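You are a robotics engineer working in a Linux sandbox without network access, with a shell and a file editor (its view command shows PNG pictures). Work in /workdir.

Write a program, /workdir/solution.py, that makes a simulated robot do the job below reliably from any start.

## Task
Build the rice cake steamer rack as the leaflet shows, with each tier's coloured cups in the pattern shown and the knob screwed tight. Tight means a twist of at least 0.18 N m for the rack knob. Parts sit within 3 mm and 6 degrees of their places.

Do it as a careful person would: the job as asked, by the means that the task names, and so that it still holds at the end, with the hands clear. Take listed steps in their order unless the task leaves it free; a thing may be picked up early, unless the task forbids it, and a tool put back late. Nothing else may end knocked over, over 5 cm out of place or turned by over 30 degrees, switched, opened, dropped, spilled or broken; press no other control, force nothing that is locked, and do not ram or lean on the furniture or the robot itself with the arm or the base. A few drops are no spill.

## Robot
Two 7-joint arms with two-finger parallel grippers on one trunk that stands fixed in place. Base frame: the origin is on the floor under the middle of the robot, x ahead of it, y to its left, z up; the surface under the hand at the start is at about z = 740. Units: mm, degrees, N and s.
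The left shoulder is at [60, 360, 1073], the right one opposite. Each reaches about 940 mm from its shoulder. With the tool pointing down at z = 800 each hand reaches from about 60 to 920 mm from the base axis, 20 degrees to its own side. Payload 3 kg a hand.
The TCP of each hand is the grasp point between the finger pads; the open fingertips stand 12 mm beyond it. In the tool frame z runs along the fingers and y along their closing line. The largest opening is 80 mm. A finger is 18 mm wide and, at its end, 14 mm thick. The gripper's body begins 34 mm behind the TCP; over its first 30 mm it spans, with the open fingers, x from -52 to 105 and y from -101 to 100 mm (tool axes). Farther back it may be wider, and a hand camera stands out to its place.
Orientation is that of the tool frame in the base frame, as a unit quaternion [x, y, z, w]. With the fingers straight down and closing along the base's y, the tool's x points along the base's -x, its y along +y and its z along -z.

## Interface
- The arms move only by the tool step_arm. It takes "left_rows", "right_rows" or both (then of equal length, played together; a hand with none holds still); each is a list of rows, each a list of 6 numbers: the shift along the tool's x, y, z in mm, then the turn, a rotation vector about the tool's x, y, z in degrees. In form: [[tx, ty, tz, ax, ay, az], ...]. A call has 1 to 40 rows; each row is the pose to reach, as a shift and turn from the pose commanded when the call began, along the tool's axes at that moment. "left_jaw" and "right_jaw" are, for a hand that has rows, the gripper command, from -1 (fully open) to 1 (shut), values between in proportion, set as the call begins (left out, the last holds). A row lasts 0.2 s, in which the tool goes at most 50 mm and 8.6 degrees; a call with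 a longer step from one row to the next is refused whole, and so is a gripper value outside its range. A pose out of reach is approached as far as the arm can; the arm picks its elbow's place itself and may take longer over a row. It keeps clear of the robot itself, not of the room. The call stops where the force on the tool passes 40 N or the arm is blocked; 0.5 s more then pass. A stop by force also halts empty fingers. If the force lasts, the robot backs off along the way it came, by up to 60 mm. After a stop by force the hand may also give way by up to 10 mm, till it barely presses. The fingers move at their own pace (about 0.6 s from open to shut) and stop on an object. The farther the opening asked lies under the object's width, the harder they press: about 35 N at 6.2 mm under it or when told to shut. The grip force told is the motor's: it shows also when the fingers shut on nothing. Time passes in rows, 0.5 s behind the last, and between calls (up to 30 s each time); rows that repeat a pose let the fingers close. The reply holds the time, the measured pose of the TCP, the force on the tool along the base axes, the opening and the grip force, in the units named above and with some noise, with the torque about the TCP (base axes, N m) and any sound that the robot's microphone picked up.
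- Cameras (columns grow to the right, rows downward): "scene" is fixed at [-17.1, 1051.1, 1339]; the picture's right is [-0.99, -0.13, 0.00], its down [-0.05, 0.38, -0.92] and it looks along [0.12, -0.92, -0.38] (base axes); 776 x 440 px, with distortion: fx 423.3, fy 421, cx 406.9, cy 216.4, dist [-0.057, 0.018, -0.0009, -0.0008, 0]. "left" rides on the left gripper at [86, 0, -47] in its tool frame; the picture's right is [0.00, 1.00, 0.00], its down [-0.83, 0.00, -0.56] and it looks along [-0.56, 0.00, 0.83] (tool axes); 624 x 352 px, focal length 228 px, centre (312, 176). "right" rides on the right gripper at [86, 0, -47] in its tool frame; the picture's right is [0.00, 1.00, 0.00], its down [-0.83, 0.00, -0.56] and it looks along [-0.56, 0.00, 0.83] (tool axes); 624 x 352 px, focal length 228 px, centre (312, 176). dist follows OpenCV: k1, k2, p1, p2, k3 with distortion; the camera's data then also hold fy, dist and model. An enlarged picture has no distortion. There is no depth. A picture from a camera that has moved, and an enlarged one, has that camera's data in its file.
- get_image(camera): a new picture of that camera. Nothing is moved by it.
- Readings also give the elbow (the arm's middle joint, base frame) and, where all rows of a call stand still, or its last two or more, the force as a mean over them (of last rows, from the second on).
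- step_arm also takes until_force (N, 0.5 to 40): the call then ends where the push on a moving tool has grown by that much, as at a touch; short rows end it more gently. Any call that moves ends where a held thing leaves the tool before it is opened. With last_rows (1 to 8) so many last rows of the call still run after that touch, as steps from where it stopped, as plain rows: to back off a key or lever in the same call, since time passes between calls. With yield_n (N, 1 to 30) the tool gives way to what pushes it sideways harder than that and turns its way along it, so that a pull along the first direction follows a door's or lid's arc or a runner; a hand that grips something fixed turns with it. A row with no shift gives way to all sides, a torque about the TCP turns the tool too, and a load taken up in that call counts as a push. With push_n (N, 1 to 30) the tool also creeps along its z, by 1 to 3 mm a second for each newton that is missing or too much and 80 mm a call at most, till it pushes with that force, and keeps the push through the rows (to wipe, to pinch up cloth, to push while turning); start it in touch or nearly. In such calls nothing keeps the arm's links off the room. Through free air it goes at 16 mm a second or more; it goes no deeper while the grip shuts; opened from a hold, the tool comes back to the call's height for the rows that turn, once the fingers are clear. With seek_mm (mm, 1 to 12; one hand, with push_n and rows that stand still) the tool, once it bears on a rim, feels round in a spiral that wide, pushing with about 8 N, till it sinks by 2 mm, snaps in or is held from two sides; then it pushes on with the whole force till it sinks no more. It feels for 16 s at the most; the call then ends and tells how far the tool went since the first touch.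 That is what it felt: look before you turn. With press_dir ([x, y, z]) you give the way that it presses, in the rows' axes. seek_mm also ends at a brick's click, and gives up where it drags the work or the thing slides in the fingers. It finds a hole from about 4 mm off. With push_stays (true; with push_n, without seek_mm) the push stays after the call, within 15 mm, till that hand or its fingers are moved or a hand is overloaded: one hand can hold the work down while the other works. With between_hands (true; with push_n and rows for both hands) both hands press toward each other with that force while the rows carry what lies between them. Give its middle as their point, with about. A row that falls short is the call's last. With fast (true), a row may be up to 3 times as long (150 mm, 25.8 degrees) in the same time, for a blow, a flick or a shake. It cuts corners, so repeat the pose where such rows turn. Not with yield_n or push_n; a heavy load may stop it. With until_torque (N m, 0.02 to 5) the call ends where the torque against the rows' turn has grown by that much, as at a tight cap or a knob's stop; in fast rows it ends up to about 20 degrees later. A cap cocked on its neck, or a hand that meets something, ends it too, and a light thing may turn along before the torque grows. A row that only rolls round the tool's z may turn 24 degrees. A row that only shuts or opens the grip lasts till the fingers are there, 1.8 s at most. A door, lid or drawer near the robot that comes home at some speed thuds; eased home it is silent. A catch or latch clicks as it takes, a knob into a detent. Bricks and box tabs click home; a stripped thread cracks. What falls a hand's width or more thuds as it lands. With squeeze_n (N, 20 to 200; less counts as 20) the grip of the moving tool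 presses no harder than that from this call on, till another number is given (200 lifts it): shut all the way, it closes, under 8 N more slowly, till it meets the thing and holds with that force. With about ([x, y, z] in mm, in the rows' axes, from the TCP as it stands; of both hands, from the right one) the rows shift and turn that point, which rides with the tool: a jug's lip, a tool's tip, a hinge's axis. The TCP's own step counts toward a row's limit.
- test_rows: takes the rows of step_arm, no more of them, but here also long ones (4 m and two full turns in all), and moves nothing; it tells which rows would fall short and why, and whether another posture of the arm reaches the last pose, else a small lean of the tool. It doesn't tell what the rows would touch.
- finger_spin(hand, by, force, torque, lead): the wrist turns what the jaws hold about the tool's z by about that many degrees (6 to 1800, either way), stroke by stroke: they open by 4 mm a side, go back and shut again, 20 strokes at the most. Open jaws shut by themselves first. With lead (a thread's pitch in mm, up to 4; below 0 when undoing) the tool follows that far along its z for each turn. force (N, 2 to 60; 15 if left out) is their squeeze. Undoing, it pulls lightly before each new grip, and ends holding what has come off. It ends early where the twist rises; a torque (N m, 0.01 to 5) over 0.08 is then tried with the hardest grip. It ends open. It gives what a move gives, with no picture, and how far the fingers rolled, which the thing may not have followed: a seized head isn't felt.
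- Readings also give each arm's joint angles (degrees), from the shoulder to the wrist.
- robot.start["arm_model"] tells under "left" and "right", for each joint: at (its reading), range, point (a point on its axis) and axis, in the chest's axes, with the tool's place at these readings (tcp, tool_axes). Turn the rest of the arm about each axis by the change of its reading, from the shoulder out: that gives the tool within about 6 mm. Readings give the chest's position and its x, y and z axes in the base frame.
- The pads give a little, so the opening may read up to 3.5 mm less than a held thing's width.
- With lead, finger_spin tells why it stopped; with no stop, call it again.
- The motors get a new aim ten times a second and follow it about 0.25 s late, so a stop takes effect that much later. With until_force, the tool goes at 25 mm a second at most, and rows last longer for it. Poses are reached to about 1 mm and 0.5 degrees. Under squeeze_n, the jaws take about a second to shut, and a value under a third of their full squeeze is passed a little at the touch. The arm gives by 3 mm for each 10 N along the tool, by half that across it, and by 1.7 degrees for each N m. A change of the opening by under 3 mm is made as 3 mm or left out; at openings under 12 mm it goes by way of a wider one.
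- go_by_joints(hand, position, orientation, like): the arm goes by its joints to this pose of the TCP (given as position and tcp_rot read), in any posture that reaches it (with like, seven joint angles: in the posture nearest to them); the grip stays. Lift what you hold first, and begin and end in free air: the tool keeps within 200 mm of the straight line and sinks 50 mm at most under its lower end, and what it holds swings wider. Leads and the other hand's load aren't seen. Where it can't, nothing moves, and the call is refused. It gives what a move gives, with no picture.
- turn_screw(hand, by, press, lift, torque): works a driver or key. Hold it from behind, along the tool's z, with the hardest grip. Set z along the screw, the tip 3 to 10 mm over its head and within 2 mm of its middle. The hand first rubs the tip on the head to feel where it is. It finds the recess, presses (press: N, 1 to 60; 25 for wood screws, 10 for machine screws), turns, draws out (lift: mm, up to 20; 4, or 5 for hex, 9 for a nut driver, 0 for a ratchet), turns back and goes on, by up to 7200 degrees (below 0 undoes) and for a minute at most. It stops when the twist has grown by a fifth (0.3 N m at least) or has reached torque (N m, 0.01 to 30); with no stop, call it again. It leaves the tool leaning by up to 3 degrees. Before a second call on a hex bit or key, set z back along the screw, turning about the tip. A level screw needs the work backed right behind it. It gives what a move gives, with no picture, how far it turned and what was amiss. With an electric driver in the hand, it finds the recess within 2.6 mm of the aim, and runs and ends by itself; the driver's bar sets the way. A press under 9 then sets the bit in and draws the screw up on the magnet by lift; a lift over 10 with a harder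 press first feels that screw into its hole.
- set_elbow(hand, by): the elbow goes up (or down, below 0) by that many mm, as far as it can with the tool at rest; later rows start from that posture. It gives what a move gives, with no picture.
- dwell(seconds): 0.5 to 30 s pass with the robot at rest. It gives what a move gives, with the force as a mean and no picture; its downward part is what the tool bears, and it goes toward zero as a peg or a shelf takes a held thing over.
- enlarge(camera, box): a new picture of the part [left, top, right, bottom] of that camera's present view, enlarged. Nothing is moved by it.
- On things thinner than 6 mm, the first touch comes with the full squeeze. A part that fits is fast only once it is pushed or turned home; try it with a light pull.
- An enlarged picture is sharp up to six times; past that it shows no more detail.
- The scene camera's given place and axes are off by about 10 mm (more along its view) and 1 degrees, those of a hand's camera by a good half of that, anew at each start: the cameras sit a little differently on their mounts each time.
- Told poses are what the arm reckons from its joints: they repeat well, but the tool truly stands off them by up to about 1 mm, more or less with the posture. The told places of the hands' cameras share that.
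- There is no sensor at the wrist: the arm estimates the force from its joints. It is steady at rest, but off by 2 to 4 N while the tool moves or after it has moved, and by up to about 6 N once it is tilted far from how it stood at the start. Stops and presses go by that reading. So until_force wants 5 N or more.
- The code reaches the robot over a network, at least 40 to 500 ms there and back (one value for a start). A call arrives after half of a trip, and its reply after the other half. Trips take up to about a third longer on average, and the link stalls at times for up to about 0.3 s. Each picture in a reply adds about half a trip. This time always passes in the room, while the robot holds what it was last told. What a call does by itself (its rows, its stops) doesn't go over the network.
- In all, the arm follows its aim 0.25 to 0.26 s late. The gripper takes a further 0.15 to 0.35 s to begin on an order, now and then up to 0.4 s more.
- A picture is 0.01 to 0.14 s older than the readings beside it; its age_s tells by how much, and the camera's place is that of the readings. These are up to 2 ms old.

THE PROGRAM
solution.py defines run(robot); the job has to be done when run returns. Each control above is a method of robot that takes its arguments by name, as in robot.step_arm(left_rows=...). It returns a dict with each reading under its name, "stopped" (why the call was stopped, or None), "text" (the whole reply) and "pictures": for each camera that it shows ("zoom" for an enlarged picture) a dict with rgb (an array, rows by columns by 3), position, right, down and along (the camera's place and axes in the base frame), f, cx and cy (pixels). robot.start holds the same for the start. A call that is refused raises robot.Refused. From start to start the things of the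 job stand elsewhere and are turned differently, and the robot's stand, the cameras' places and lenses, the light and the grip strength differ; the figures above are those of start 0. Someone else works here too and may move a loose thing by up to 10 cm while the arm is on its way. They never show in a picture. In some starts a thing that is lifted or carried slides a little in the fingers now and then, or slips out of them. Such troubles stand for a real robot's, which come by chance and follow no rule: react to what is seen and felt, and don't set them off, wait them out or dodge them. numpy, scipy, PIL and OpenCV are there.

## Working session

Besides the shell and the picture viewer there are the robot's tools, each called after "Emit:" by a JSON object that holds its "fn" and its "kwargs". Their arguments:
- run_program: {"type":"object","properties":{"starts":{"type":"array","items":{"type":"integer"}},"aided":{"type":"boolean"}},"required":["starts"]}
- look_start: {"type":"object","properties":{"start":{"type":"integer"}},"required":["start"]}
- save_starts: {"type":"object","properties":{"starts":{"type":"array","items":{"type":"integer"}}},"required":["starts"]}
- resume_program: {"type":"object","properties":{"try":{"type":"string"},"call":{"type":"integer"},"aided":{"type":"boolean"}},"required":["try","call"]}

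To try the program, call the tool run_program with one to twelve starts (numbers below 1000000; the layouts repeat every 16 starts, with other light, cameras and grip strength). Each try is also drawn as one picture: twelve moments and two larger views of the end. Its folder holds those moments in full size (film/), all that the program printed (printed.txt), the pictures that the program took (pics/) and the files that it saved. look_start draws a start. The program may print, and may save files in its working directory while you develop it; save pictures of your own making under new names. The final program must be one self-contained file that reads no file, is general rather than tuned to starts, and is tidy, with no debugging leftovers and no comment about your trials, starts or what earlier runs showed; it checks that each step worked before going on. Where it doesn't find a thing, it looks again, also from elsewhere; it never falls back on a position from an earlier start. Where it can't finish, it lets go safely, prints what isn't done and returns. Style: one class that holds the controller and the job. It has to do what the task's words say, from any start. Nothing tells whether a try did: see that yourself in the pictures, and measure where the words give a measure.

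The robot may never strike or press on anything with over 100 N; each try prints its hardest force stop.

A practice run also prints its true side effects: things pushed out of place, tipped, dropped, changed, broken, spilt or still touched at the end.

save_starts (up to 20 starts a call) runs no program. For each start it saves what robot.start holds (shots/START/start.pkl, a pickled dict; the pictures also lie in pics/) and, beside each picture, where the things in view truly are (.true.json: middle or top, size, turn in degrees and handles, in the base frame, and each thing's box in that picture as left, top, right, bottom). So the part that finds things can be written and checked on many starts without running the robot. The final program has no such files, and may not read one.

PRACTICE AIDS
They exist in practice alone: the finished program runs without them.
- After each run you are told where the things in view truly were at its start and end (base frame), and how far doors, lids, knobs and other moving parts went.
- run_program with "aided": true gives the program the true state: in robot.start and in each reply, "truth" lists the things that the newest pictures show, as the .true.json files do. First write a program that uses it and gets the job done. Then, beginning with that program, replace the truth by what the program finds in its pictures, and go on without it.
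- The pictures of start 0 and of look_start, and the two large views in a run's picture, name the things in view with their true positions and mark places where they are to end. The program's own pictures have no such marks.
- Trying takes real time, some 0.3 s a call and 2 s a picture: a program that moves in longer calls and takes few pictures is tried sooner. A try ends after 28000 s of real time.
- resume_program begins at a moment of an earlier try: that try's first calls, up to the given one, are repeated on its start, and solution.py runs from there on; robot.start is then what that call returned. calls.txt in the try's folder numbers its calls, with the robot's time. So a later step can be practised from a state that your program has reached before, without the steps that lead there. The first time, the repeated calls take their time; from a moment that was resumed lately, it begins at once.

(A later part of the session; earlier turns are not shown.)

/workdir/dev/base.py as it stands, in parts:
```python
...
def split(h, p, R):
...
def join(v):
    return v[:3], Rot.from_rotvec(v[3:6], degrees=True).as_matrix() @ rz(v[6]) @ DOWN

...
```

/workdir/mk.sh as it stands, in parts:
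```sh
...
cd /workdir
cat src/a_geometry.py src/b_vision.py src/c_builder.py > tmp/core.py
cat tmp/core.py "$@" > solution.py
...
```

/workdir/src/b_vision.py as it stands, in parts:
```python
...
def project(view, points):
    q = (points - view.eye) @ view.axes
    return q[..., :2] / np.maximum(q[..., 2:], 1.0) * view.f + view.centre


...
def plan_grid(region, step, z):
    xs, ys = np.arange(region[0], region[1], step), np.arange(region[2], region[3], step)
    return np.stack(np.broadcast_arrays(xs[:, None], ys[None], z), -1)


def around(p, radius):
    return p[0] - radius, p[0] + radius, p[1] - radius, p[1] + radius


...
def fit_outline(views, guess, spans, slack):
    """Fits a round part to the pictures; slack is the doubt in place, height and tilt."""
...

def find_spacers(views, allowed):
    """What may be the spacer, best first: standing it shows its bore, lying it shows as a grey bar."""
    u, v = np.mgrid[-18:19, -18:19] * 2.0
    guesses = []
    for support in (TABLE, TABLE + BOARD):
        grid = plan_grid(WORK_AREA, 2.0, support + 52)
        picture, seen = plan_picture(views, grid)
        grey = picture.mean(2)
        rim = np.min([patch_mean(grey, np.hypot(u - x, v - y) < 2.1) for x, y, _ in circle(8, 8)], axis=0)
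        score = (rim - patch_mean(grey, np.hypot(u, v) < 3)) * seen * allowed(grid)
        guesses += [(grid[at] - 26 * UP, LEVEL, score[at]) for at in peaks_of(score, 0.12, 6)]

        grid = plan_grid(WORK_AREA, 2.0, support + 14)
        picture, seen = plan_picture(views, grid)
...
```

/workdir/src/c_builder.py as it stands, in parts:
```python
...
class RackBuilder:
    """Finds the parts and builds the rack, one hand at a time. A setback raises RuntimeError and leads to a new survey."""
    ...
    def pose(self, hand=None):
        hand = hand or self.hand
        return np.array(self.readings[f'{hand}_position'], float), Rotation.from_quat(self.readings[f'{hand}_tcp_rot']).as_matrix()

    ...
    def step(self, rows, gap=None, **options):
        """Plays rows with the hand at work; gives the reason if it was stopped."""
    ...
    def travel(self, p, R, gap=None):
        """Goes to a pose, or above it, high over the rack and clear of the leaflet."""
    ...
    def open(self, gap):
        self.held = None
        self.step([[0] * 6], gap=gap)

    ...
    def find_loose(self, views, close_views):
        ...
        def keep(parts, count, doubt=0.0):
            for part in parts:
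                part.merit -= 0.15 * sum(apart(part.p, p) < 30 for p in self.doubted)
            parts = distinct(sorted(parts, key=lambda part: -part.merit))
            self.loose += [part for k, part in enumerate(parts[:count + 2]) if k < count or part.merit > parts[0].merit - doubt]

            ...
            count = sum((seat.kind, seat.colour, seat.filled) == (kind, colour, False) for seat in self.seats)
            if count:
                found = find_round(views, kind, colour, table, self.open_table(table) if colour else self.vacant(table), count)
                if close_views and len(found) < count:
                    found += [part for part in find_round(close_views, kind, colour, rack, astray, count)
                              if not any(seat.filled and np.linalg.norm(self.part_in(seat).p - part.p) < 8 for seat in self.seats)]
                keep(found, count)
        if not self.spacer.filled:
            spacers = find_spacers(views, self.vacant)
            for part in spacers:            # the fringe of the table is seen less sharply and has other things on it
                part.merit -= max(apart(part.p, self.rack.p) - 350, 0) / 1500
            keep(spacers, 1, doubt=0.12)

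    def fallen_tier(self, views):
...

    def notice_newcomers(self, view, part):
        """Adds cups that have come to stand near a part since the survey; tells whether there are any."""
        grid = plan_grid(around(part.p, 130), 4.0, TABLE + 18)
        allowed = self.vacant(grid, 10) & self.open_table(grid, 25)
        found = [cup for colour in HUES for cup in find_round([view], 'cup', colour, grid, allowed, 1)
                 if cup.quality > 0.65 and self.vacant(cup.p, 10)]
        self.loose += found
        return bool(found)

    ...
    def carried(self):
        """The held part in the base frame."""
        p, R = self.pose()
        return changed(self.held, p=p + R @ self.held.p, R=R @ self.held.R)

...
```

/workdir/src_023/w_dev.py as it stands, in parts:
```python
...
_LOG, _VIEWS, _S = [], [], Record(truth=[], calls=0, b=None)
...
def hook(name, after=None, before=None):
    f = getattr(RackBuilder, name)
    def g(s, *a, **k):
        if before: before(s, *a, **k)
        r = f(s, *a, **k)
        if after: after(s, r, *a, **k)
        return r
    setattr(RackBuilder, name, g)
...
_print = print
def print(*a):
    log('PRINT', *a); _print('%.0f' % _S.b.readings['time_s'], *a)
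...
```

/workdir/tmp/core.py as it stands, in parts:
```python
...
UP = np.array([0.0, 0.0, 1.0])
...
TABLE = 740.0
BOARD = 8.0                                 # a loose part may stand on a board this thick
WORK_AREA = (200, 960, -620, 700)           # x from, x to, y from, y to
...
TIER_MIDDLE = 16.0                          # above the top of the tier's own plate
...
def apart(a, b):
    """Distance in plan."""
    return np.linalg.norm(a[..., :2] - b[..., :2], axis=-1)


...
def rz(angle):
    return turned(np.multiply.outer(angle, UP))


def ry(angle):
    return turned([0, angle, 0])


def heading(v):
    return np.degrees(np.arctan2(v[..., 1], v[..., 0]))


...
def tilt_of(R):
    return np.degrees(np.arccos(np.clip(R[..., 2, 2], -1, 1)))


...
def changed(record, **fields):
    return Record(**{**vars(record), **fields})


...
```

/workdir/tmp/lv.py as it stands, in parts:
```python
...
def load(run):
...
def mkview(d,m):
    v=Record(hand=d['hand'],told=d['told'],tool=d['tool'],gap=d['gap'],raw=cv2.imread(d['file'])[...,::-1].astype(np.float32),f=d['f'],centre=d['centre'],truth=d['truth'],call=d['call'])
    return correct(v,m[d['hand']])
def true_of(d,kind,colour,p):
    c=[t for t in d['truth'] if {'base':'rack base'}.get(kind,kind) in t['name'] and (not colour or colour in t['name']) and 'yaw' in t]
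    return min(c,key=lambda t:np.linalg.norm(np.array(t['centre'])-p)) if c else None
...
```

```bash
cd /workdir && for r in 1179 1144 1076 1127 1008; do echo == $r; awk '/DEV DROP spacer/{f=1} f' runs/024_start$r/dev.txt | grep -E "PRINT|PLAN|shut|     +(spacer|tier) " | cut -c1-190 | head -14; done; cd tmp; python - <<'E'
from lv import *
ims=[]
for run,t0 in (('024_start1042',291),('024_start1179',349)):
    V,m=load(run); D=[d for d in V if d['time']>t0]
    for d in (D[:10] if '1042' in run else D[9:16]):
        v=mkview(d,m); t=true_of(d,'spacer',None,np.zeros(3))
        if not t: continue
        c=project(v,np.array(t['centre'],float)).astype(int); print(run,d['call'],t['centre'],t['tilt'],t['yaw'])
        im=cv2.getRectSubPix(np.clip(v.rgb[...,::-1],0,255).astype(np.uint8),(150,110),tuple(map(float,c)))
        im=cv2.resize(im,None,fx=2,fy=2,interpolation=cv2.INTER_CUBIC); cv2.putText(im,str(d['call']),(3,22),0,.7,(0,0,255),2); ims.append(im)
ims=ims[:12]
while len(ims)%4: ims.append(0*ims[0])
cv2.imwrite('a.png',np.vstack([np.hstack(ims[i:i+4]) for i in range(0,len(ims),4)]))
E
```

```text
== 1179
 349.1 #185 PRINT Setback: DEV DROP spacer at [408.5 -42.3 928.5]
 385.1 #207       tier [ 485.9 -273.4  767.2] tilt0.1 q-1.00 m1.67 err[-1.1 -1.4  0.2] T.tilt0 T.yaw18
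 385.1 #207       spacer [308.6 -76.7 751. ] tilt91.5 q0.77 m0.86 err[-1.4  0.3  1. ] T.tilt90 T.yaw45
 385.1 #207 PLAN 1 ('left', ' spacer [308.6 -76.7 751. ] tilt88.5 q0.77', 'pitch -45', 44, np.float64(16.4))
 419.7 #219 PRINT Setback: the hand met something on its way to the spacer
 459.1 #241       tier [ 486.  -273.1  766.7] tilt0.1 q-1.00 m1.23 err[-1.  -1.1 -0.3] T.tilt0 T.yaw18
 459.1 #241       spacer [309.2 -77.2 750.5] tilt90.6 q0.82 m0.90 err[-0.8 -0.2  0.5] T.tilt90 T.yaw45
 459.1 #241 PLAN 1 ('right', ' spacer [309.2 -77.2 750.5] tilt90.6 q0.82', 'pitch -45', 44, np.float64(18.3))
 485.1 #249   shut spacer [296.9, -65.4, 755.1] 21.10 43.30
 529.8 #272 PLAN 1 ('right', ' tier [ 486.  -273.1  766.7] tilt0.1 q-1.00', 'pitch 0', 46, np.float64(0.0))
 554.0 #286   shut tier [486.1, -272.7, 778.3] 23.00 42.70
 560.4 #289 PRINT Setback: DEV DROP tier at [ 528.1 -125.2  913. ]
 595.5 #311       tier [ 511.9 -207.4  767.2] tilt0.1 q-1.00 m0.84 err[-1.1 -1.4  0.2] T.tilt0 T.yaw22
 595.5 #311 PLAN 1 ('left', ' tier [ 511.9 -207.4  767.2] tilt0.1 q-1.00', 'pitch 0', 46, np.float64(0.0))
== 1144
 288.0 #171 PRINT Setback: DEV DROP spacer at [505.7  93.7 926.1]
 324.3 #195       tier [ 590.1 -165.4  766.6] tilt0.1 q-1.00 m0.98 err[-0.9 -1.4 -0.4] T.tilt0 T.yaw0
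 324.3 #195       spacer [426.8 126.2 765.4] tilt0.9 q0.95 m1.10 err[-1.2 -0.8 -0.6] T.tilt0 T.yaw-117
 324.3 #195 PLAN 1 ('right', ' spacer [426.8 126.2 765.4] tilt0.9 q0.95', 'pitch 0', 44, np.float64(0.0))
 351.5 #205   shut spacer [426.8, 125.4, 783.7] 20.50 38.00
 353.5 #206 PRINT Setback: the spacer slipped out of the fingers
 385.6 #228       tier [ 589.6 -166.7  767.5] tilt0.1 q-1.00 m1.39 err[-1.4 -2.7  0.5] T.tilt0 T.yaw0
 385.6 #228       spacer [436.7 127.7 765.7] tilt0.4 q0.94 m1.09 err[-1.3 -0.3 -0.3] T.tilt0 T.yaw-115
 385.6 #228 PLAN 1 ('left', ' spacer [436.7 127.7 765.7] tilt0.4 q0.94', 'pitch 0', 44, np.float64(0.0))
 409.6 #238   shut spacer [437.8, 128.1, 783.7] 20.50 38.20
 437.9 #255 PLAN 1 ('left', ' tier [ 589.6 -166.7  767.5] tilt0.1 q-1.00', 'pitch 0', 46, np.float64(0.0))
 452.6 #265   shut tier [591.4, -165.0, 778.2] 24.00 38.10
 458.4 #268 PRINT Setback: DEV DROP tier at [616.5 -24.4 913.1]
 491.6 #290       tier [ 602.2 -120.2  784.9] tilt11.5 q-1.00 m1.15 err[-0.8 -1.2 -0.1] T.tilt11 T.yaw7
== 1076
 375.8 #210 PRINT Setback: DEV DROP spacer at [404.4  16.3 925.6]
 407.1 #232       tier [ 500.1 -233.5  767.2] tilt0.0 q-1.00 m1.90 err[-0.9 -0.5  0.2] T.tilt0 T.yaw-178
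 407.1 #232       spacer [380.9  18.9 765.7] tilt1.2 q0.77 m0.92 err[-2.1  0.9 -0.3] T.tilt0 T.yaw163
 407.1 #232 PLAN 1 ('left', ' spacer [380.9  18.9 765.7] tilt1.2 q0.77', 'pitch 0', 44, np.float64(0.3))
 427.6 #239   shut spacer [382.7, 18.5, 783.9] 21.00 34.70
 456.3 #257 PLAN 1 ('left', ' tier [ 500.1 -233.5  767.2] tilt0.0 q-1.00', 'pitch 0', 46, np.float64(0.0))
 469.3 #266   shut tier [501.7, -233.5, 778.6] 23.40 34.90
 476.1 #270 PRINT Setback: DEV DROP tier at [491.8   0.4 912.4]
 508.1 #292       tier [ 509.6 -120.6  791.2] tilt15.6 q-1.00 m0.63 err[-1.4 -0.6  0.2] T.tilt16 T.yaw-161
 508.1 #292 PLAN 1 ('right', ' tier [ 509.6 -120.6  791.2] tilt15.6 q-1.00', 'pitch 8', 46, np.float64(0.3))
 530.8 #304   shut tier [510.4, -123.8, 801.9] 23.10 34.80
 547.6 #311 PRINT Setback: no pink cup is in sight and in reach
 576.5 #332       tier [ 503.3 -234.4  767.1] tilt0.1 q-1.00 m1.09 err[ 0.3 -1.4  0.1] T.tilt0 T.yaw161
 576.5 #332 PLAN 1 ('left', ' tier [ 503.3 -234.4  767.1] tilt0.1 q-1.00', 'pitch 0', 46, np.float64(0.0))
== 1127
 344.8 #186 PRINT Setback: DEV DROP spacer at [ 272.9 -291.9  931.1]
 383.1 #208       tier [ 424.9 -164.8  767.1] tilt0.1 q-1.00 m1.10 err[-0.1  0.2  0.1] T.tilt0 T.yaw93
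 383.1 #208       spacer [ 271.2 -291.7  765.3] tilt0.5 q0.89 m1.00 err[ 0.2  0.3 -0.7] T.tilt0 T.yaw177
 383.1 #208 PLAN 1 ('left', ' spacer [ 271.2 -291.7  765.3] tilt0.5 q0.89', 'pitch -16', 44, np.float64(3.7))
 416.9 #218   shut spacer [271.8, -291.7, 783.7] 21.40 31.20
 447.3 #235 PLAN 1 ('left', ' tier [ 424.9 -164.8  767.1] tilt0.1 q-1.00', 'pitch 0', 46, np.float64(0.0))
 461.5 #244   shut tier [424.7, -164.2, 778.5] 23.70 31.20
 468.6 #248 PRINT Setback: DEV DROP tier at [475.   32.4 913.1]
 504.5 #270       tier [468.3 -66.  788.4] tilt13.6 q-1.00 m1.03 err[ 0.3 -0.   0.4] T.tilt14 T.yaw89
 504.5 #270 PLAN 1 ('right', ' tier [468.3 -66.  788.4] tilt13.6 q-1.00', 'pitch 8', 46, np.float64(0.2))
 521.0 #277   shut tier [467.9, -69.2, 799.5] 23.70 30.70
 538.1 #284 PRINT Setback: no pink cup is in sight and in reach
 570.3 #305       tier [ 423.8 -164.7  766.5] tilt0.1 q-1.00 m1.52 err[-2.2  0.3 -0.5] T.tilt0 T.yaw103
 570.3 #305 PLAN 1 ('left', ' tier [ 423.8 -164.7  766.5] tilt0.1 q-1.00', 'pitch 0', 46, np.float64(0.0))
== 1008
 290.6 #180 PRINT Setback: DEV DROP spacer at [ 405.5 -231.4  927. ]
 321.8 #202       tier [ 599.4 -441.1  767. ] tilt0.0 q-1.00 m1.15 err[1.4 0.9 0. ] T.tilt0 T.yaw29
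 321.8 #202       spacer [ 405.4 -232.   766.2] tilt0.3 q0.92 m1.07 err[0.4 1.  0.2] T.tilt0 T.yaw19
 321.8 #202 PLAN 1 ('right', ' spacer [ 405.4 -232.   766.2] tilt0.3 q0.92', 'pitch 0', 44, np.float64(0.0))
 348.6 #214   shut spacer [404.3, -232.2, 783.7] 21.40 26.20
 373.8 #231 PLAN 1 ('right', ' tier [ 599.4 -441.1  767. ] tilt0.0 q-1.00', 'pitch 0', 46, np.float64(0.0))
 389.1 #241   shut tier [599.0, -440.4, 778.1] 23.80 25.40
 394.6 #244 PRINT Setback: DEV DROP tier at [ 602.5 -284.3  913.7]
 424.1 #266       tier [ 606.8 -370.7  766.5] tilt0.1 q-1.00 m1.12 err[ 0.8  0.3 -0.5] T.tilt0 T.yaw30
 424.1 #266 PLAN 1 ('right', ' tier [ 606.8 -370.7  766.5] tilt0.1 q-1.00', 'pitch 0', 46, np.float64(2.5))
 446.8 #276   shut tier [606.3, -369.8, 777.7] 23.80 26.50
024_start1042 186 [552.0, -335.0, 767.0] 80 -99.0
024_start1042 188 [552.0, -335.0, 767.0] 80 -99.0
024_start1042 190 [552.0, -335.0, 767.0] 80 -99.0
024_start1042 192 [552.0, -335.0, 767.0] 80 -99.0
024_start1042 195 [552.0, -335.0, 767.0] 80 -99.0
024_start1042 197 [552.0, -335.0, 767.0] 80 -99.0
024_start1042 199 [552.0, -335.0, 767.0] 80 -99.0
024_start1042 201 [552.0, -335.0, 767.0] 80 -99.0
024_start1042 203 [552.0, -335.0, 767.0] 80 -99.0
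024_start1042 205 [552.0, -335.0, 767.0] 80 -99.0
024_start1179 207 [310.0, -77.0, 750.0] 90 45.0
024_start1179 213 [310.0, -77.0, 750.0] 90 45.0
024_start1179 215 [310.0, -77.0, 750.0] 90 45.0
024_start1179 222 [310.0, -77.0, 750.0] 90 45.0
024_start1179 224 [310.0, -77.0, 750.0] 90 45.0
024_start1179 226 [310.0, -77.0, 750.0] 90 45.0
024_start1179 228 [310.0, -77.0, 750.0] 90 45.0
```

View /workdir/tmp/a.png

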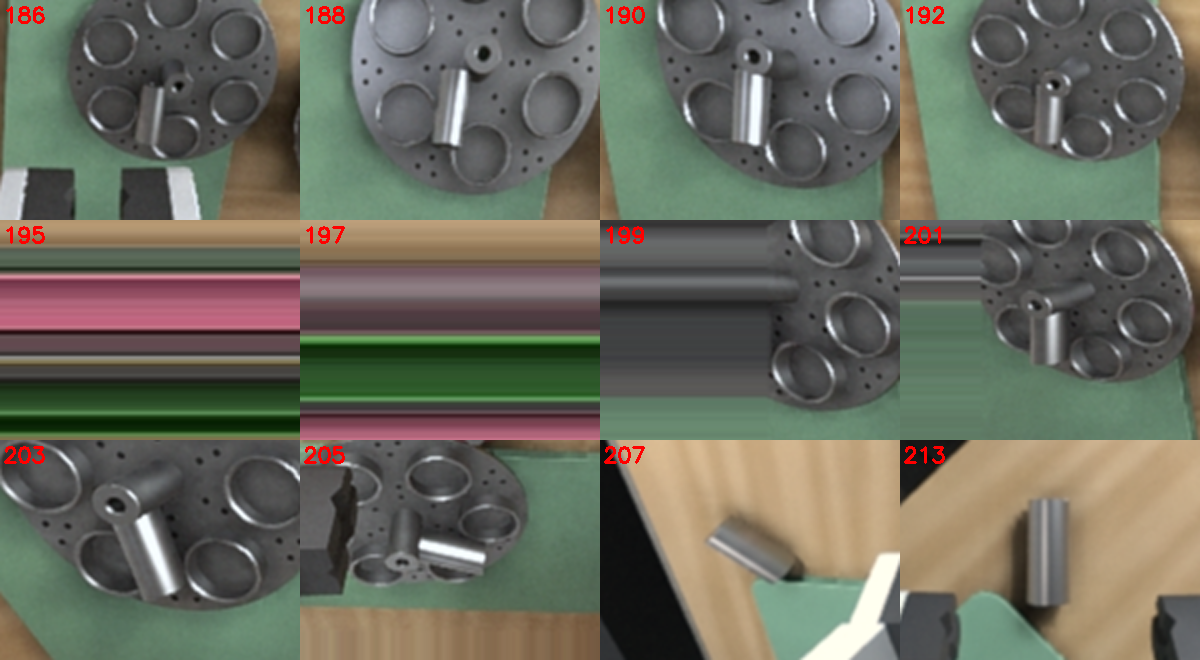

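```bash
cd /workdir && python - <<'E'
p='src/b_vision.py'; s=open(p).read()
def rep(a,b,n=1):
    global s
    assert s.count(a)==n,(a,s.count(a)); s=s.replace(a,b)
rep("def find_spacers(views, allowed):","def find_spacers(views, region, supports, allowed):")
rep("""    guesses = []
    for support in (TABLE, TABLE + BOARD):""","""    guesses = []
    for support in supports:""")
rep("plan_grid(WORK_AREA, 2.0,","plan_grid(region, 2.0,",2)
open(p,'w').write(s)
p='src/c_builder.py'; s=open(p).read()
rep("find_spacers(views, self.vacant)","find_spacers(views, WORK_AREA, (TABLE, TABLE + BOARD), self.vacant)")
open(p,'w').write(s)
E
./mk.sh src/w_dev.py; cd tmp; cat > st1.py <<'E'
from lv import *
import time
V,m=load('024_start1042'); D=[d for d in V if d['time']>291]
S=[i for i,d in enumerate(D) if abs(d['told'][0][2]-1130)<3]
starts=[i for i in S if i-1 not in S]
T=np.array([518,-315,751.])
for i in starts[:7]:
    W=[mkview(d,m) for d in D[i:i+8]]
    t=time.time()
    P=find_spacers(W,around(T,140),(751,757),lambda g:apart(g,T)<100)
    print(i,'%.1f'%(time.time()-t),[(p.p,round(tilt_of(p.R)),round(heading(p.R[:,2])),round(p.merit,2)) for p in P[:3]])
    g=Record(kind='spacer',colour=None,p=np.array([552,-335,767.]),R=rz(-9)@ry(80))
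    for R in (rz(-9)@ry(80),rz(-9)@ry(100)):
        f=fit_outline(W,changed(g,R=R),(5,4,3,2,1.5),(6,1.5,8)); print('    true',f.p,round(tilt_of(f.R)),round(f.quality,2))
E
python st1.py
```

```text
 1560  9939 79540 solution.py
0 1.0 [(array([ 552.2, -334.7,  768. ]), 93, 168, np.float32(0.76)), (array([ 520.2, -316.3,  776.8]), 6, -7, np.float32(0.63)), (array([ 579.4, -307.4,  769.1]), 94, 28, np.float32(0.54))]
    true [ 551.4 -334.6  767.8] 82 0.74
    true [ 552.8 -334.9  766.7] 97 0.59
10 1.2 [(array([ 553.1, -334.3,  767.8]), 90, 169, np.float32(0.73)), (array([ 522.9, -319.7,  776.6]), 3, -39, np.float32(0.65)), (array([ 539.8, -357.2,  761.1]), 89, 117, np.float32(0.55))]
    true [ 552.  -334.9  767.9] 80 0.73
    true [ 552.9 -335.   766.7] 95 0.63
22 1.1 [(array([ 551.7, -334.5,  768. ]), 97, 171, np.float32(0.8)), (array([ 509. , -297.3,  783.9]), 2, -23, np.float32(0.58)), (array([ 577.7, -314.3,  761.7]), 92, 14, np.float32(0.57))]
    true [ 552.5 -335.   767.2] 77 0.79
    true [ 551.6 -334.4  768. ] 100 0.59
32 1.2 [(array([ 552.3, -334.6,  767.6]), 91, 167, np.float32(0.77)), (array([ 519.6, -316.3,  776.9]), 5, -7, np.float32(0.63)), (array([ 578.8, -311.7,  761.4]), 94, 27, np.float32(0.53))]
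    true [ 551.7 -334.7  767.9] 82 0.72
    true [ 551.7 -334.2  767.6] 102 0.61
42 1.0 [(array([ 553.1, -336.4,  762.6]), 94, 166, np.float32(0.75)), (array([ 525. , -319.8,  776.8]), 2, 67, np.float32(0.58)), (array([ 483.6, -258.1,  768.3]), 98, -3, np.float32(0.57))]
    true [ 551.9 -334.9  768.2] 81 0.78
    true [ 552.5 -334.   766.9] 97 0.62
52 1.0 [(array([ 552. , -334.6,  767.5]), 93, 168, np.float32(0.8)), (array([ 511.3, -317.7,  783. ]), 6, -179, np.float32(0.6)), (array([ 520.8, -349.3,  761.3]), 89, 99, np.float32(0.56))]
    true [ 552.  -334.4  767.8] 80 0.74
    true [ 551.7 -336.6  767.3] 94 0.64
63 1.2 [(array([ 553. , -333.6,  768.9]), 87, 163, np.float32(0.67)), (array([ 520.4, -317.7,  776. ]), 4, -40, np.float32(0.64)), (array([ 548.4, -257.9,  762.1]), 96, 106, np.float32(0.54))]
    true [ 551.4 -334.9  768. ] 82 0.7
    true [ 552.2 -335.4  767.5] 95 0.62
```

```bash
cd /workdir/tmp; cat > st2.py <<'E'
from lv import *
for run in sorted(glob.glob('/workdir/runs/%s_*'%sys.argv[1]))[int(sys.argv[2])::2]:
    run=run.split('/')[-1]; V,m=load(run)
    S=[i for i,d in enumerate(V) if abs(d['told'][0][2]-1130)<3 and d['f']<300]
    starts=[i for i in S if i-1 not in S and all(i+k in S for k in range(8))][1:]
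    for i in starts[:3]:
        W=[mkview(d,m) for d in V[i:i+10]]
        def tr(k):
            c=[t for d in V[i:i+10] for t in [true_of(d,k,None,np.zeros(3))] if t]; return c[-1] if c else None
        B,T,Sp=tr('base'),tr('tier'),tr('spacer')
        if not Sp or Sp['centre'][2]==782: continue
        out=[]
        for p,h in ((np.r_[B['centre'][:2],755.],(1,29)),(np.array(T['centre'])-16*UP,(0,6))):
            P=[q for q in find_spacers(W,around(p,140),p[2]+np.array(h),lambda g:apart(g,p)<105) if apart(q.p,p)>12]
            out.append(' '.join('%s%.2f(t%d z%d)'%('*'*int(np.linalg.norm(q.p-Sp['centre'])<8),q.merit,tilt_of(q.R),q.p[2]) for q in P[:2]))
        print(run,i,'spacer',np.array(Sp['centre'])-[*B['centre'][:2],0],Sp['tilt'],'| rack:',out[0],'| tier:',out[1],flush=True)
E
python st2.py 024 0 & python st2.py 024 1; wait
```

```text
024_start1008 50 spacer [-170.  -61.  766.] 0 | rack: 0.62(t87 z794) 0.59(t95 z767) | tier: 0.58(t1 z782)
024_start1042 52 spacer [ -23. -232.  767.] 80 | rack: 0.60(t88 z767) 0.58(t90 z766) | tier: *0.72(t91 z768) 0.56(t91 z762)
024_start1076 53 spacer [-108.   17.  766.] 0 | rack:  | tier: 
024_start1042 62 spacer [ -23. -232.  767.] 80 | rack: 0.63(t86 z766) 0.61(t91 z766) | tier: *0.72(t87 z769) 0.53(t89 z761)
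024_start1042 74 spacer [ -23. -232.  767.] 80 | rack: 0.61(t93 z767) 0.61(t91 z767) | tier: *0.72(t88 z762) 0.58(t3 z783)
024_start1127 50 spacer [-206. -364.  766.] 0 | rack: 0.59(t90 z795) | tier: 
024_start1179 50 spacer [-203. -146.  750.] 90 | rack:  | tier: 0.55(t6 z782)
024_start1179 62 spacer [-203. -146.  750.] 90 | rack: 0.61(t92 z767) 0.59(t90 z767) | tier: 0.56(t92 z762)
```

```bash
cd /workdir && python - <<'E'
p='src/c_builder.py'; s=open(p).read()
def rep(a,b,n=1):
    global s
    assert s.count(a)==n,(a,s.count(a)); s=s.replace(a,b)
rep("""            keep(spacers, 1, doubt=0.12)
""","""            if close_views and all(part.merit < 0.8 for part in spacers):
                spacers += self.fallen_spacers(views + close_views)
            keep(spacers, 1, doubt=0.12)
""")
rep("""    def notice_newcomers(self""",'''    def fallen_spacers(self, views):
        """What may be the spacer on the base, in or on its cups, or on the loose tier."""
        plates = [(self.rack.p, (1, 29))] + [(part.p - TIER_MIDDLE * UP, (0, 6)) for part in self.loose if part.kind == 'tier']
        return [part for p, heights in plates
                for part in find_spacers(views, around(p, 140), p[2] + np.array(heights), lambda grid: apart(grid, p) < 105)
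                if part.merit > 0.65 and apart(part.p, p) > 12]

    def notice_newcomers(self''')
open(p,'w').write(s)
E
cat > src/w_d2.py <<'E'
# drop the spacer over the tier or the rack, with the hand at rest
def follow(s, poses, leeway=12, **o):
    if s.held and s.held.kind == 'spacer' and not hasattr(_S, 'done') and s.pose()[0][2] > 860:
        _S.done = 1
        rng = np.random.default_rng(int(abs(s.robot.start['pictures']['left']['rgb'].astype(int).sum())))
        T = [q for q in s.loose if q.kind == 'tier'][0]
        c = s.rack.p if rng.random() < 0.65 else T.p
        aim_at = c + rng.uniform(35, 95) * rz(heading(s.pose()[0] - c) + rng.uniform(-50, 50))[:, 0]
        p, R = s.pose(); q = p + (aim_at - s.carried().p) * [1, 1, 0]
        s.travel(q, R); s.open(44); s.step([[0] * 6] * 3, gap=0)
        raise RuntimeError('DEV DROP spacer at %s over %s' % (aim_at - c, 'rack' if c is s.rack.p else 'tier'))
    return _follow(s, poses, leeway, **o)
_follow = RackBuilder.follow
RackBuilder.follow = follow
SETBACKS_IN_A_ROW = 5
def _stop(s, r):
    if s.spacer.filled: raise KeyboardInterrupt
hook('inspect', _stop)
_run = run
def run(robot):
    try: _run(robot)
    except KeyboardInterrupt: _print('spacer is on')
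E
./mk.sh src/w_dev.py src/w_d2.py
```

```text
 1591 10179 81268 solution.py
```

Emit:
{"fn": "run_program", "kwargs": {"starts": [1025,1042,1059,1093,1144,1161], "aided": true}}

```text
start 1025: the program ran to its end; ended at 603 s after 332 calls; force stops 0; side effects: none; picture: runs/025_start1025/film.png
truly, at the start (base frame, mm): steamer rack base middle [552.0, -80.0, 800.0], turned -101.0 degrees; pink cake cup middle [377.0, 219.0, 762.0], turned -39.0 degrees; green cake cup middle [306.0, 117.0, 754.0], turned -10.0 degrees; pink cake cup middle [677.0, 365.0, 758.0], turned 34.0 degrees; green cake cup middle [661.0, 194.0, 762.0], turned 101.0 degrees; pink cake cup middle [326.0, 304.0, 759.0], turned 33.0 degrees; green cake cup middle [619.0, 97.0, 759.0], turned 28.0 degrees; yellow cake cup middle [474.0, 96.0, 759.0], turned 75.0 degrees; yellow cake cup middle [813.0, 223.0, 754.0], turned 158.0 degrees; purple cake cup middle [464.0, 429.0, 754.0], turned -8.0 degrees; yellow cake cup middle [591.0, 401.0, 754.0], turned -125.0 degrees; yellow cake cup middle [349.0, 401.0, 754.0], turned 110.0 degrees; purple cake cup middle [541.0, 313.0, 762.0], turned -90.0 degrees; steamer rack tier middle [537.0, -360.0, 767.0], turned -94.0 degrees; rack knob middle [360.0, -304.0, 763.0], turned 57.0 degrees; wide white board middle [500.0, 230.0, 744.0], turned -90.0 degrees
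truly, at the end (base frame, mm): steamer rack base middle [552.0, -80.0, 800.0], turned -101.0 degrees; pink cake cup middle [540.0, -142.0, 770.0], turned -111.0 degrees; green cake cup middle [492.0, -100.0, 770.0], turned 58.0 degrees; pink cake cup middle [611.0, -59.0, 770.0], turned 24.0 degrees; green cake cup middle [600.0, -122.0, 770.0], turned 80.0 degrees; pink cake cup middle [505.0, -38.0, 770.0], turned 44.0 degrees; green cake cup middle [564.0, -16.0, 770.0], turned 58.0 degrees; yellow cake cup middle [474.0, 96.0, 759.0], turned 75.0 degrees; yellow cake cup middle [813.0, 223.0, 754.0], turned 158.0 degrees; yellow cake cup middle [591.0, 401.0, 754.0], turned -125.0 degrees; purple cake cup middle [541.0, 313.0, 762.0], turned -90.0 degrees; steamer rack tier middle [537.0, -360.0, 767.0], turned -94.0 degrees; rack knob middle [360.0, -304.0, 763.0], turned 57.0 degrees; white cake box right front ear middle [411.0, 600.0, 741.0], turned to -0.0 degrees (shut 90.0, open 0.0); white cake box right side middle [518.0, 600.0, 741.0], turned to -0.0 degrees (shut 90.0, open 0.0); white cake box front wall middle [412.0, 710.0, 741.0], turned to -0.0 degrees (shut 90.0, open 0.0)
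truly, parts that move: white cake box right lid wing turns from 90 (shut) to 0 (open) degrees: 0 at the start, 0 to 0 on the way, 0 at the end; white cake box right front ear turns from 90 (shut) to 0 (open) degrees: -0 at the start, -0 to -0 on the way, -0 at the end; white cake box right side turns from 90 (shut) to 0 (open) degrees: -0 at the start, -0 to -0 on the way, -0 at the end; white cake box front wall turns from 90 (shut) to 0 (open) degrees: -0 at the start, -0 to -0 on the way, -0 at the end
260 Setback: the cup did not go home
375 Setback: the left arm fell short
448 Setback: no spacer is in sight and in reach
498 Setback: no spacer is in sight and in reach
547 Setback: no spacer is in sight and in reach
600 Setback: no spacer is in sight and in reach
603 Not done: spacer, tier, upper cups, knob, tightening the knob.
real 1047 s, 332 calls

start 1042: the program ran to its end; ended at 488 s after 282 calls; force stops 0; side effects: none; picture: runs/025_start1042/film.png
truly, at the start (base frame, mm): steamer rack base middle [575.0, -103.0, 800.0], turned -91.0 degrees; pink cake cup middle [562.0, 73.0, 762.0], turned -92.0 degrees; green cake cup middle [409.0, 58.0, 762.0], turned -178.0 degrees; pink cake cup middle [496.0, 219.0, 762.0], turned 163.0 degrees; green cake cup middle [504.0, 152.0, 762.0], turned -92.0 degrees; pink cake cup middle [386.0, 227.0, 762.0], turned 147.0 degrees; green cake cup middle [556.0, 376.0, 754.0], turned -14.0 degrees; yellow cake cup middle [501.0, 69.0, 762.0], turned -92.0 degrees; yellow cake cup middle [874.0, 214.0, 754.0], turned -5.0 degrees; purple cake cup middle [473.0, 379.0, 754.0], turned 28.0 degrees; yellow cake cup middle [675.0, 142.0, 762.0], turned -16.0 degrees; yellow cake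 cup middle [422.0, 156.0, 762.0], turned -92.0 degrees; purple cake cup middle [591.0, 232.0, 762.0], turned -92.0 degrees; spacer tube middle [435.0, -458.0, 774.0], turned -94.0 degrees; steamer rack tier middle [518.0, -315.0, 767.0], turned 3.0 degrees; rack knob middle [374.0, -191.0, 755.0], turned -148.0 degrees
truly, at the end (base frame, mm): steamer rack base middle [575.0, -103.0, 800.0], turned -91.0 degrees; pink cake cup middle [630.0, -73.0, 770.0], turned -172.0 degrees; green cake cup middle [576.0, -41.0, 770.0], turned -119.0 degrees; pink cake cup middle [579.0, -167.0, 777.0], turned 93.0 degrees; green cake cup middle [518.0, -135.0, 770.0], turned -52.0 degrees; pink cake cup middle [521.0, -72.0, 770.0], turned -153.0 degrees; green cake cup middle [630.0, -136.0, 770.0], turned -45.0 degrees; yellow cake cup middle [501.0, 69.0, 762.0], turned -92.0 degrees; yellow cake cup middle [874.0, 214.0, 754.0], turned -5.0 degrees; purple cake cup middle [473.0, 379.0, 754.0], turned 28.0 degrees; yellow cake cup middle [675.0, 142.0, 762.0], turned -16.0 degrees; yellow cake cup middle [422.0, 156.0, 762.0], turned -92.0 degrees; purple cake cup middle [591.0, 232.0, 762.0], turned -92.0 degrees; spacer tube middle [536.0, -200.0, 762.0], turned 3.0 degrees; steamer rack tier middle [518.0, -315.0, 767.0], turned 3.0 degrees; rack knob middle [374.0, -191.0, 755.0], turned -148.0 degrees
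300 Setback: DEV DROP spacer at [ -6.2 -54.7   0. ] over rack
329 Setback: no spacer is in sight and in reach
382 Setback: no spacer is in sight and in reach
424 Setback: no spacer is in sight and in reach
469 Setback: no spacer is in sight and in reach
488 Not done: spacer, tier, upper cups, knob, tightening the knob.
real 861 s, 282 calls

start 1059: the program ran to its end; ended at 439 s after 242 calls; force stops 0; side effects: none; picture: runs/025_start1059/film.png
truly, at the start (base frame, mm): steamer rack base middle [572.0, -77.0, 800.0], turned -101.0 degrees; pink cake cup middle [591.0, 230.0, 762.0], turned -90.0 degrees; pink cake cup middle [458.0, 434.0, 754.0], turned -60.0 degrees; green cake cup middle [726.0, 312.0, 759.0], turned 115.0 degrees; pink cake cup middle [547.0, 456.0, 754.0], turned 82.0 degrees; green cake cup middle [520.0, 164.0, 762.0], turned 2.0 degrees; yellow cake cup middle [497.0, 243.0, 762.0], turned -6.0 degrees; yellow cake cup middle [709.0, 152.0, 762.0], turned 36.0 degrees; purple cake cup middle [424.0, 300.0, 762.0], turned -3.0 degrees; yellow cake cup middle [591.0, 147.0, 762.0], turned -90.0 degrees; yellow cake cup middle [425.0, 230.0, 762.0], turned -90.0 degrees; purple cake cup middle [591.0, 313.0, 762.0], turned -90.0 degrees; steamer rack tier middle [595.0, -336.0, 767.0], turned 6.0 degrees; rack knob middle [358.0, -375.0, 755.0], turned -35.0 degrees; wide white board middle [550.0, 230.0, 744.0], turned -90.0 degrees; white cake box right side middle [568.0, 600.0, 741.0], turned to -0.0 degrees (shut 90.0, open 0.0)
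truly, at the end (base frame, mm): steamer rack base middle [572.0, -74.0, 800.0], turned -101.0 degrees; pink cake cup middle [525.0, -30.0, 770.0], turned -71.0 degrees; green cake cup middle [512.0, -93.0, 770.0], turned -103.0 degrees; pink cake cup middle [561.0, -137.0, 770.0], turned -141.0 degrees; green cake cup middle [586.0, -10.0, 770.0], turned 66.0 degrees; pink cake cup middle [635.0, -53.0, 770.0], turned -9.0 degrees; green cake cup middle [622.0, -116.0, 770.0], turned -18.0 degrees; yellow cake cup middle [497.0, 243.0, 762.0], turned -6.0 degrees; yellow cake cup middle [709.0, 152.0, 762.0], turned 36.0 degrees; purple cake cup middle [424.0, 300.0, 762.0], turned -3.0 degrees; yellow cake cup middle [591.0, 147.0, 762.0], turned -90.0 degrees; yellow cake cup middle [425.0, 230.0, 762.0], turned -90.0 degrees; purple cake cup middle [591.0, 313.0, 762.0], turned -90.0 degrees; spacer tube middle [572.0, -74.0, 782.0], turned 92.0 degrees; steamer rack tier middle [595.0, -336.0, 767.0], turned 6.0 degrees; rack knob middle [358.0, -375.0, 755.0], turned -35.0 degrees
truly, parts that move: white cake box right side turns from 90 (shut) to 0 (open) degrees: -0 at the start, -0 to -0 on the way, -0 at the end; white cake box right front ear turns from 90 (shut) to 0 (open) degrees: -0 at the start, -0 to -0 on the way, -0 at the end; white cake box right back ear turns from 90 (shut) to 0 (open) degrees: 0 at the start, 0 to 0 on the way, 0 at the end
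308 Setback: DEV DROP spacer at [-89.5  19.3   0. ] over rack
real 776 s, 242 calls
spacer is on

start 1093: the program ran to its end; ended at 493 s after 310 calls; force stops 0; side effects: none; picture: runs/025_start1093/film.png
truly, at the start (base frame, mm): steamer rack base middle [579.0, 29.0, 800.0], turned -89.0 degrees; pink cake cup middle [484.0, 409.0, 758.0], turned -89.0 degrees; green cake cup middle [520.0, 206.0, 762.0], turned -80.0 degrees; pink cake cup middle [702.0, 466.0, 754.0], turned -131.0 degrees; green cake cup middle [488.0, 285.0, 762.0], turned 170.0 degrees; pink cake cup middle [608.0, 211.0, 762.0], turned -151.0 degrees; green cake cup middle [672.0, 293.0, 762.0], turned 69.0 degrees; yellow cake cup middle [353.0, 211.0, 758.0], turned 13.0 degrees; yellow cake cup middle [403.0, 465.0, 754.0], turned 129.0 degrees; purple cake cup middle [653.0, 366.0, 762.0], turned 179.0 degrees; yellow cake cup middle [598.0, 475.0, 754.0], turned -108.0 degrees; yellow cake cup middle [416.0, 308.0, 762.0], turned 11.0 degrees; purple cake cup middle [572.0, 355.0, 762.0], turned -90.0 degrees; spacer tube middle [446.0, -112.0, 766.0], turned 85.0 degrees; steamer rack tier middle [616.0, -330.0, 767.0], turned 8.0 degrees; rack knob middle [566.0, -116.0, 755.0], turned 55.0 degrees
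truly, at the end (base frame, mm): steamer rack base middle [645.0, 19.0, 800.0], turned -89.0 degrees; pink cake cup middle [590.0, 49.0, 770.0], turned -29.0 degrees; green cake cup middle [702.0, -12.0, 770.0], turned -100.0 degrees; pink cake cup middle [700.0, 50.0, 770.0], turned 160.0 degrees; green cake cup middle [591.0, -15.0, 770.0], turned -139.0 degrees; pink cake cup middle [648.0, -44.0, 770.0], turned -161.0 degrees; green cake cup middle [645.0, 82.0, 770.0], turned 41.0 degrees; yellow cake cup middle [353.0, 211.0, 758.0], turned 13.0 degrees; yellow cake cup middle [403.0, 465.0, 754.0], turned 129.0 degrees; purple cake cup middle [653.0, 366.0, 762.0], turned 179.0 degrees; yellow cake cup middle [598.0, 475.0, 754.0], turned -108.0 degrees; yellow cake cup middle [416.0, 308.0, 762.0], turned 11.0 degrees; purple cake cup middle [572.0, 355.0, 762.0], turned -90.0 degrees; spacer tube middle [525.0, -11.0, 750.0], turned -76.0 degrees; steamer rack tier middle [616.0, -330.0, 767.0], turned 8.0 degrees; rack knob middle [566.0, -116.0, 755.0], turned 55.0 degrees
truly, parts that move: white cake box right back ear turns from 90 (shut) to 0 (open) degrees: 0 at the start, 0 to 0 on the way, 0 at the end; white cake box right lid wing turns from 90 (shut) to 0 (open) degrees: 0 at the start, 0 to 0 on the way, 0 at the end
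48 Setback: the base is not in sight
314 Setback: DEV DROP spacer at [-93.5  -6.5   0. ] over rack
358 Setback: no spacer is in sight and in reach
386 Setback: no spacer is in sight and in reach
444 Setback: no spacer is in sight and in reach
488 Setback: no spacer is in sight and in reach
493 Not done: spacer, tier, upper cups, knob, tightening the knob.
real 895 s, 310 calls

start 1144: the program ran to its end; ended at 503 s after 279 calls; force stops 0; side effects: none; picture: runs/025_start1144/film.png
truly, at the start (base frame, mm): steamer rack base middle [616.0, 49.0, 800.0], turned -86.0 degrees; pink cake cup middle [454.0, 329.0, 762.0], turned 99.0 degrees; green cake cup middle [506.0, 409.0, 762.0], turned -41.0 degrees; pink cake cup middle [674.0, 413.0, 762.0], turned -90.0 degrees; green cake cup middle [834.0, 363.0, 754.0], turned 35.0 degrees; pink cake cup middle [391.0, 232.0, 762.0], turned 12.0 degrees; green cake cup middle [689.0, 256.0, 762.0], turned 115.0 degrees; yellow cake cup middle [495.0, 231.0, 762.0], turned -107.0 degrees; yellow cake cup middle [844.0, 455.0, 754.0], turned 7.0 degrees; purple cake cup middle [700.0, 521.0, 754.0], turned -100.0 degrees; yellow cake cup middle [596.0, 210.0, 762.0], turned 72.0 degrees; yellow cake cup middle [373.0, 332.0, 758.0], turned 139.0 degrees; purple cake cup middle [591.0, 413.0, 762.0], turned -90.0 degrees; spacer tube middle [396.0, 144.0, 766.0], turned -119.0 degrees; steamer rack tier middle [591.0, -164.0, 767.0], turned 0.0 degrees; rack knob middle [427.0, -172.0, 763.0], turned 96.0 degrees
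truly, at the end (base frame, mm): steamer rack base middle [616.0, 49.0, 800.0], turned -86.0 degrees; pink cake cup middle [558.0, 76.0, 770.0], turned 123.0 degrees; green cake cup middle [675.0, 21.0, 770.0], turned -93.0 degrees; pink cake cup middle [669.0, 83.0, 770.0], turned -156.0 degrees; green cake cup middle [611.0, 112.0, 770.0], turned 39.0 degrees; pink cake cup middle [621.0, -16.0, 770.0], turned -34.0 degrees; green cake cup middle [563.0, 13.0, 770.0], turned 159.0 degrees; yellow cake cup middle [495.0, 231.0, 762.0], turned -107.0 degrees; yellow cake cup middle [844.0, 455.0, 754.0], turned 7.0 degrees; purple cake cup middle [700.0, 521.0, 754.0], turned -100.0 degrees; yellow cake cup middle [596.0, 210.0, 762.0], turned 72.0 degrees; yellow cake cup middle [373.0, 332.0, 758.0], turned 139.0 degrees; purple cake cup middle [591.0, 413.0, 762.0], turned -90.0 degrees; spacer tube middle [542.0, -52.0, 750.0], turned -164.0 degrees; steamer rack tier middle [591.0, -164.0, 767.0], turned 0.0 degrees; rack knob middle [427.0, -172.0, 763.0], turned 96.0 degrees
302 Setback: DEV DROP spacer at [-37.2  80.    0. ] over tier
355 Setback: no spacer is in sight and in reach
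389 Setback: no spacer is in sight and in reach
436 Setback: no spacer is in sight and in reach
484 Setback: no spacer is in sight and in reach
503 Not done: spacer, tier, upper cups, knob, tightening the knob.
real 837 s, 279 calls

start 1161: the program ran to its end; ended at 388 s after 227 calls; force stops 0; side effects: none; picture: runs/025_start1161/film.png
truly, at the start (base frame, mm): steamer rack base middle [586.0, -166.0, 800.0], turned -90.0 degrees; pink cake cup middle [541.0, 22.0, 762.0], turned 162.0 degrees; green cake cup middle [390.0, 8.0, 762.0], turned 19.0 degrees; pink cake cup middle [795.0, 116.0, 754.0], turned 46.0 degrees; green cake cup middle [508.0, 102.0, 762.0], turned -134.0 degrees; pink cake cup middle [620.0, 318.0, 754.0], turned -154.0 degrees; green cake cup middle [824.0, 208.0, 754.0], turned 53.0 degrees; yellow cake cup middle [698.0, 60.0, 762.0], turned 65.0 degrees; yellow cake cup middle [674.0, 215.0, 762.0], turned -128.0 degrees; purple cake cup middle [487.0, 184.0, 762.0], turned -137.0 degrees; yellow cake cup middle [623.0, -4.0, 759.0], turned -172.0 degrees; yellow cake cup middle [401.0, 228.0, 762.0], turned 94.0 degrees; purple cake cup middle [591.0, 213.0, 762.0], turned -90.0 degrees; spacer tube middle [709.0, -242.0, 766.0], turned -7.0 degrees; steamer rack tier middle [605.0, -425.0, 767.0], turned -72.0 degrees; rack knob middle [393.0, -469.0, 763.0], turned 138.0 degrees
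truly, at the end (base frame, mm): steamer rack base middle [587.0, -168.0, 800.0], turned -90.0 degrees; pink cake cup middle [588.0, -231.0, 770.0], turned 113.0 degrees; green cake cup middle [532.0, -200.0, 770.0], turned -72.0 degrees; pink cake cup middle [532.0, -137.0, 770.0], turned 56.0 degrees; green cake cup middle [643.0, -200.0, 770.0], turned 146.0 degrees; pink cake cup middle [641.0, -136.0, 770.0], turned 116.0 degrees; green cake cup middle [587.0, -104.0, 770.0], turned 63.0 degrees; yellow cake cup middle [698.0, 60.0, 762.0], turned 65.0 degrees; yellow cake cup middle [674.0, 215.0, 762.0], turned -128.0 degrees; purple cake cup middle [487.0, 184.0, 762.0], turned -137.0 degrees; yellow cake cup middle [623.0, -4.0, 759.0], turned -172.0 degrees; yellow cake cup middle [401.0, 228.0, 762.0], turned 94.0 degrees; purple cake cup middle [591.0, 213.0, 762.0], turned -90.0 degrees; spacer tube middle [587.0, -168.0, 782.0], turned 132.0 degrees; steamer rack tier middle [605.0, -425.0, 767.0], turned -72.0 degrees; rack knob middle [393.0, -469.0, 763.0], turned 138.0 degrees
truly, parts that move: white cake box inner wall turns from 90 (shut) to 0 (open) degrees: -0 at the start, -0 to -0 on the way, -0 at the end; white cake box right side turns from 90 (shut) to 0 (open) degrees: -0 at the start, -0 to -0 on the way, -0 at the end
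293 Setback: DEV DROP spacer at [77.2 51.3  0. ] over tier
real 698 s, 227 calls
spacer is on
```

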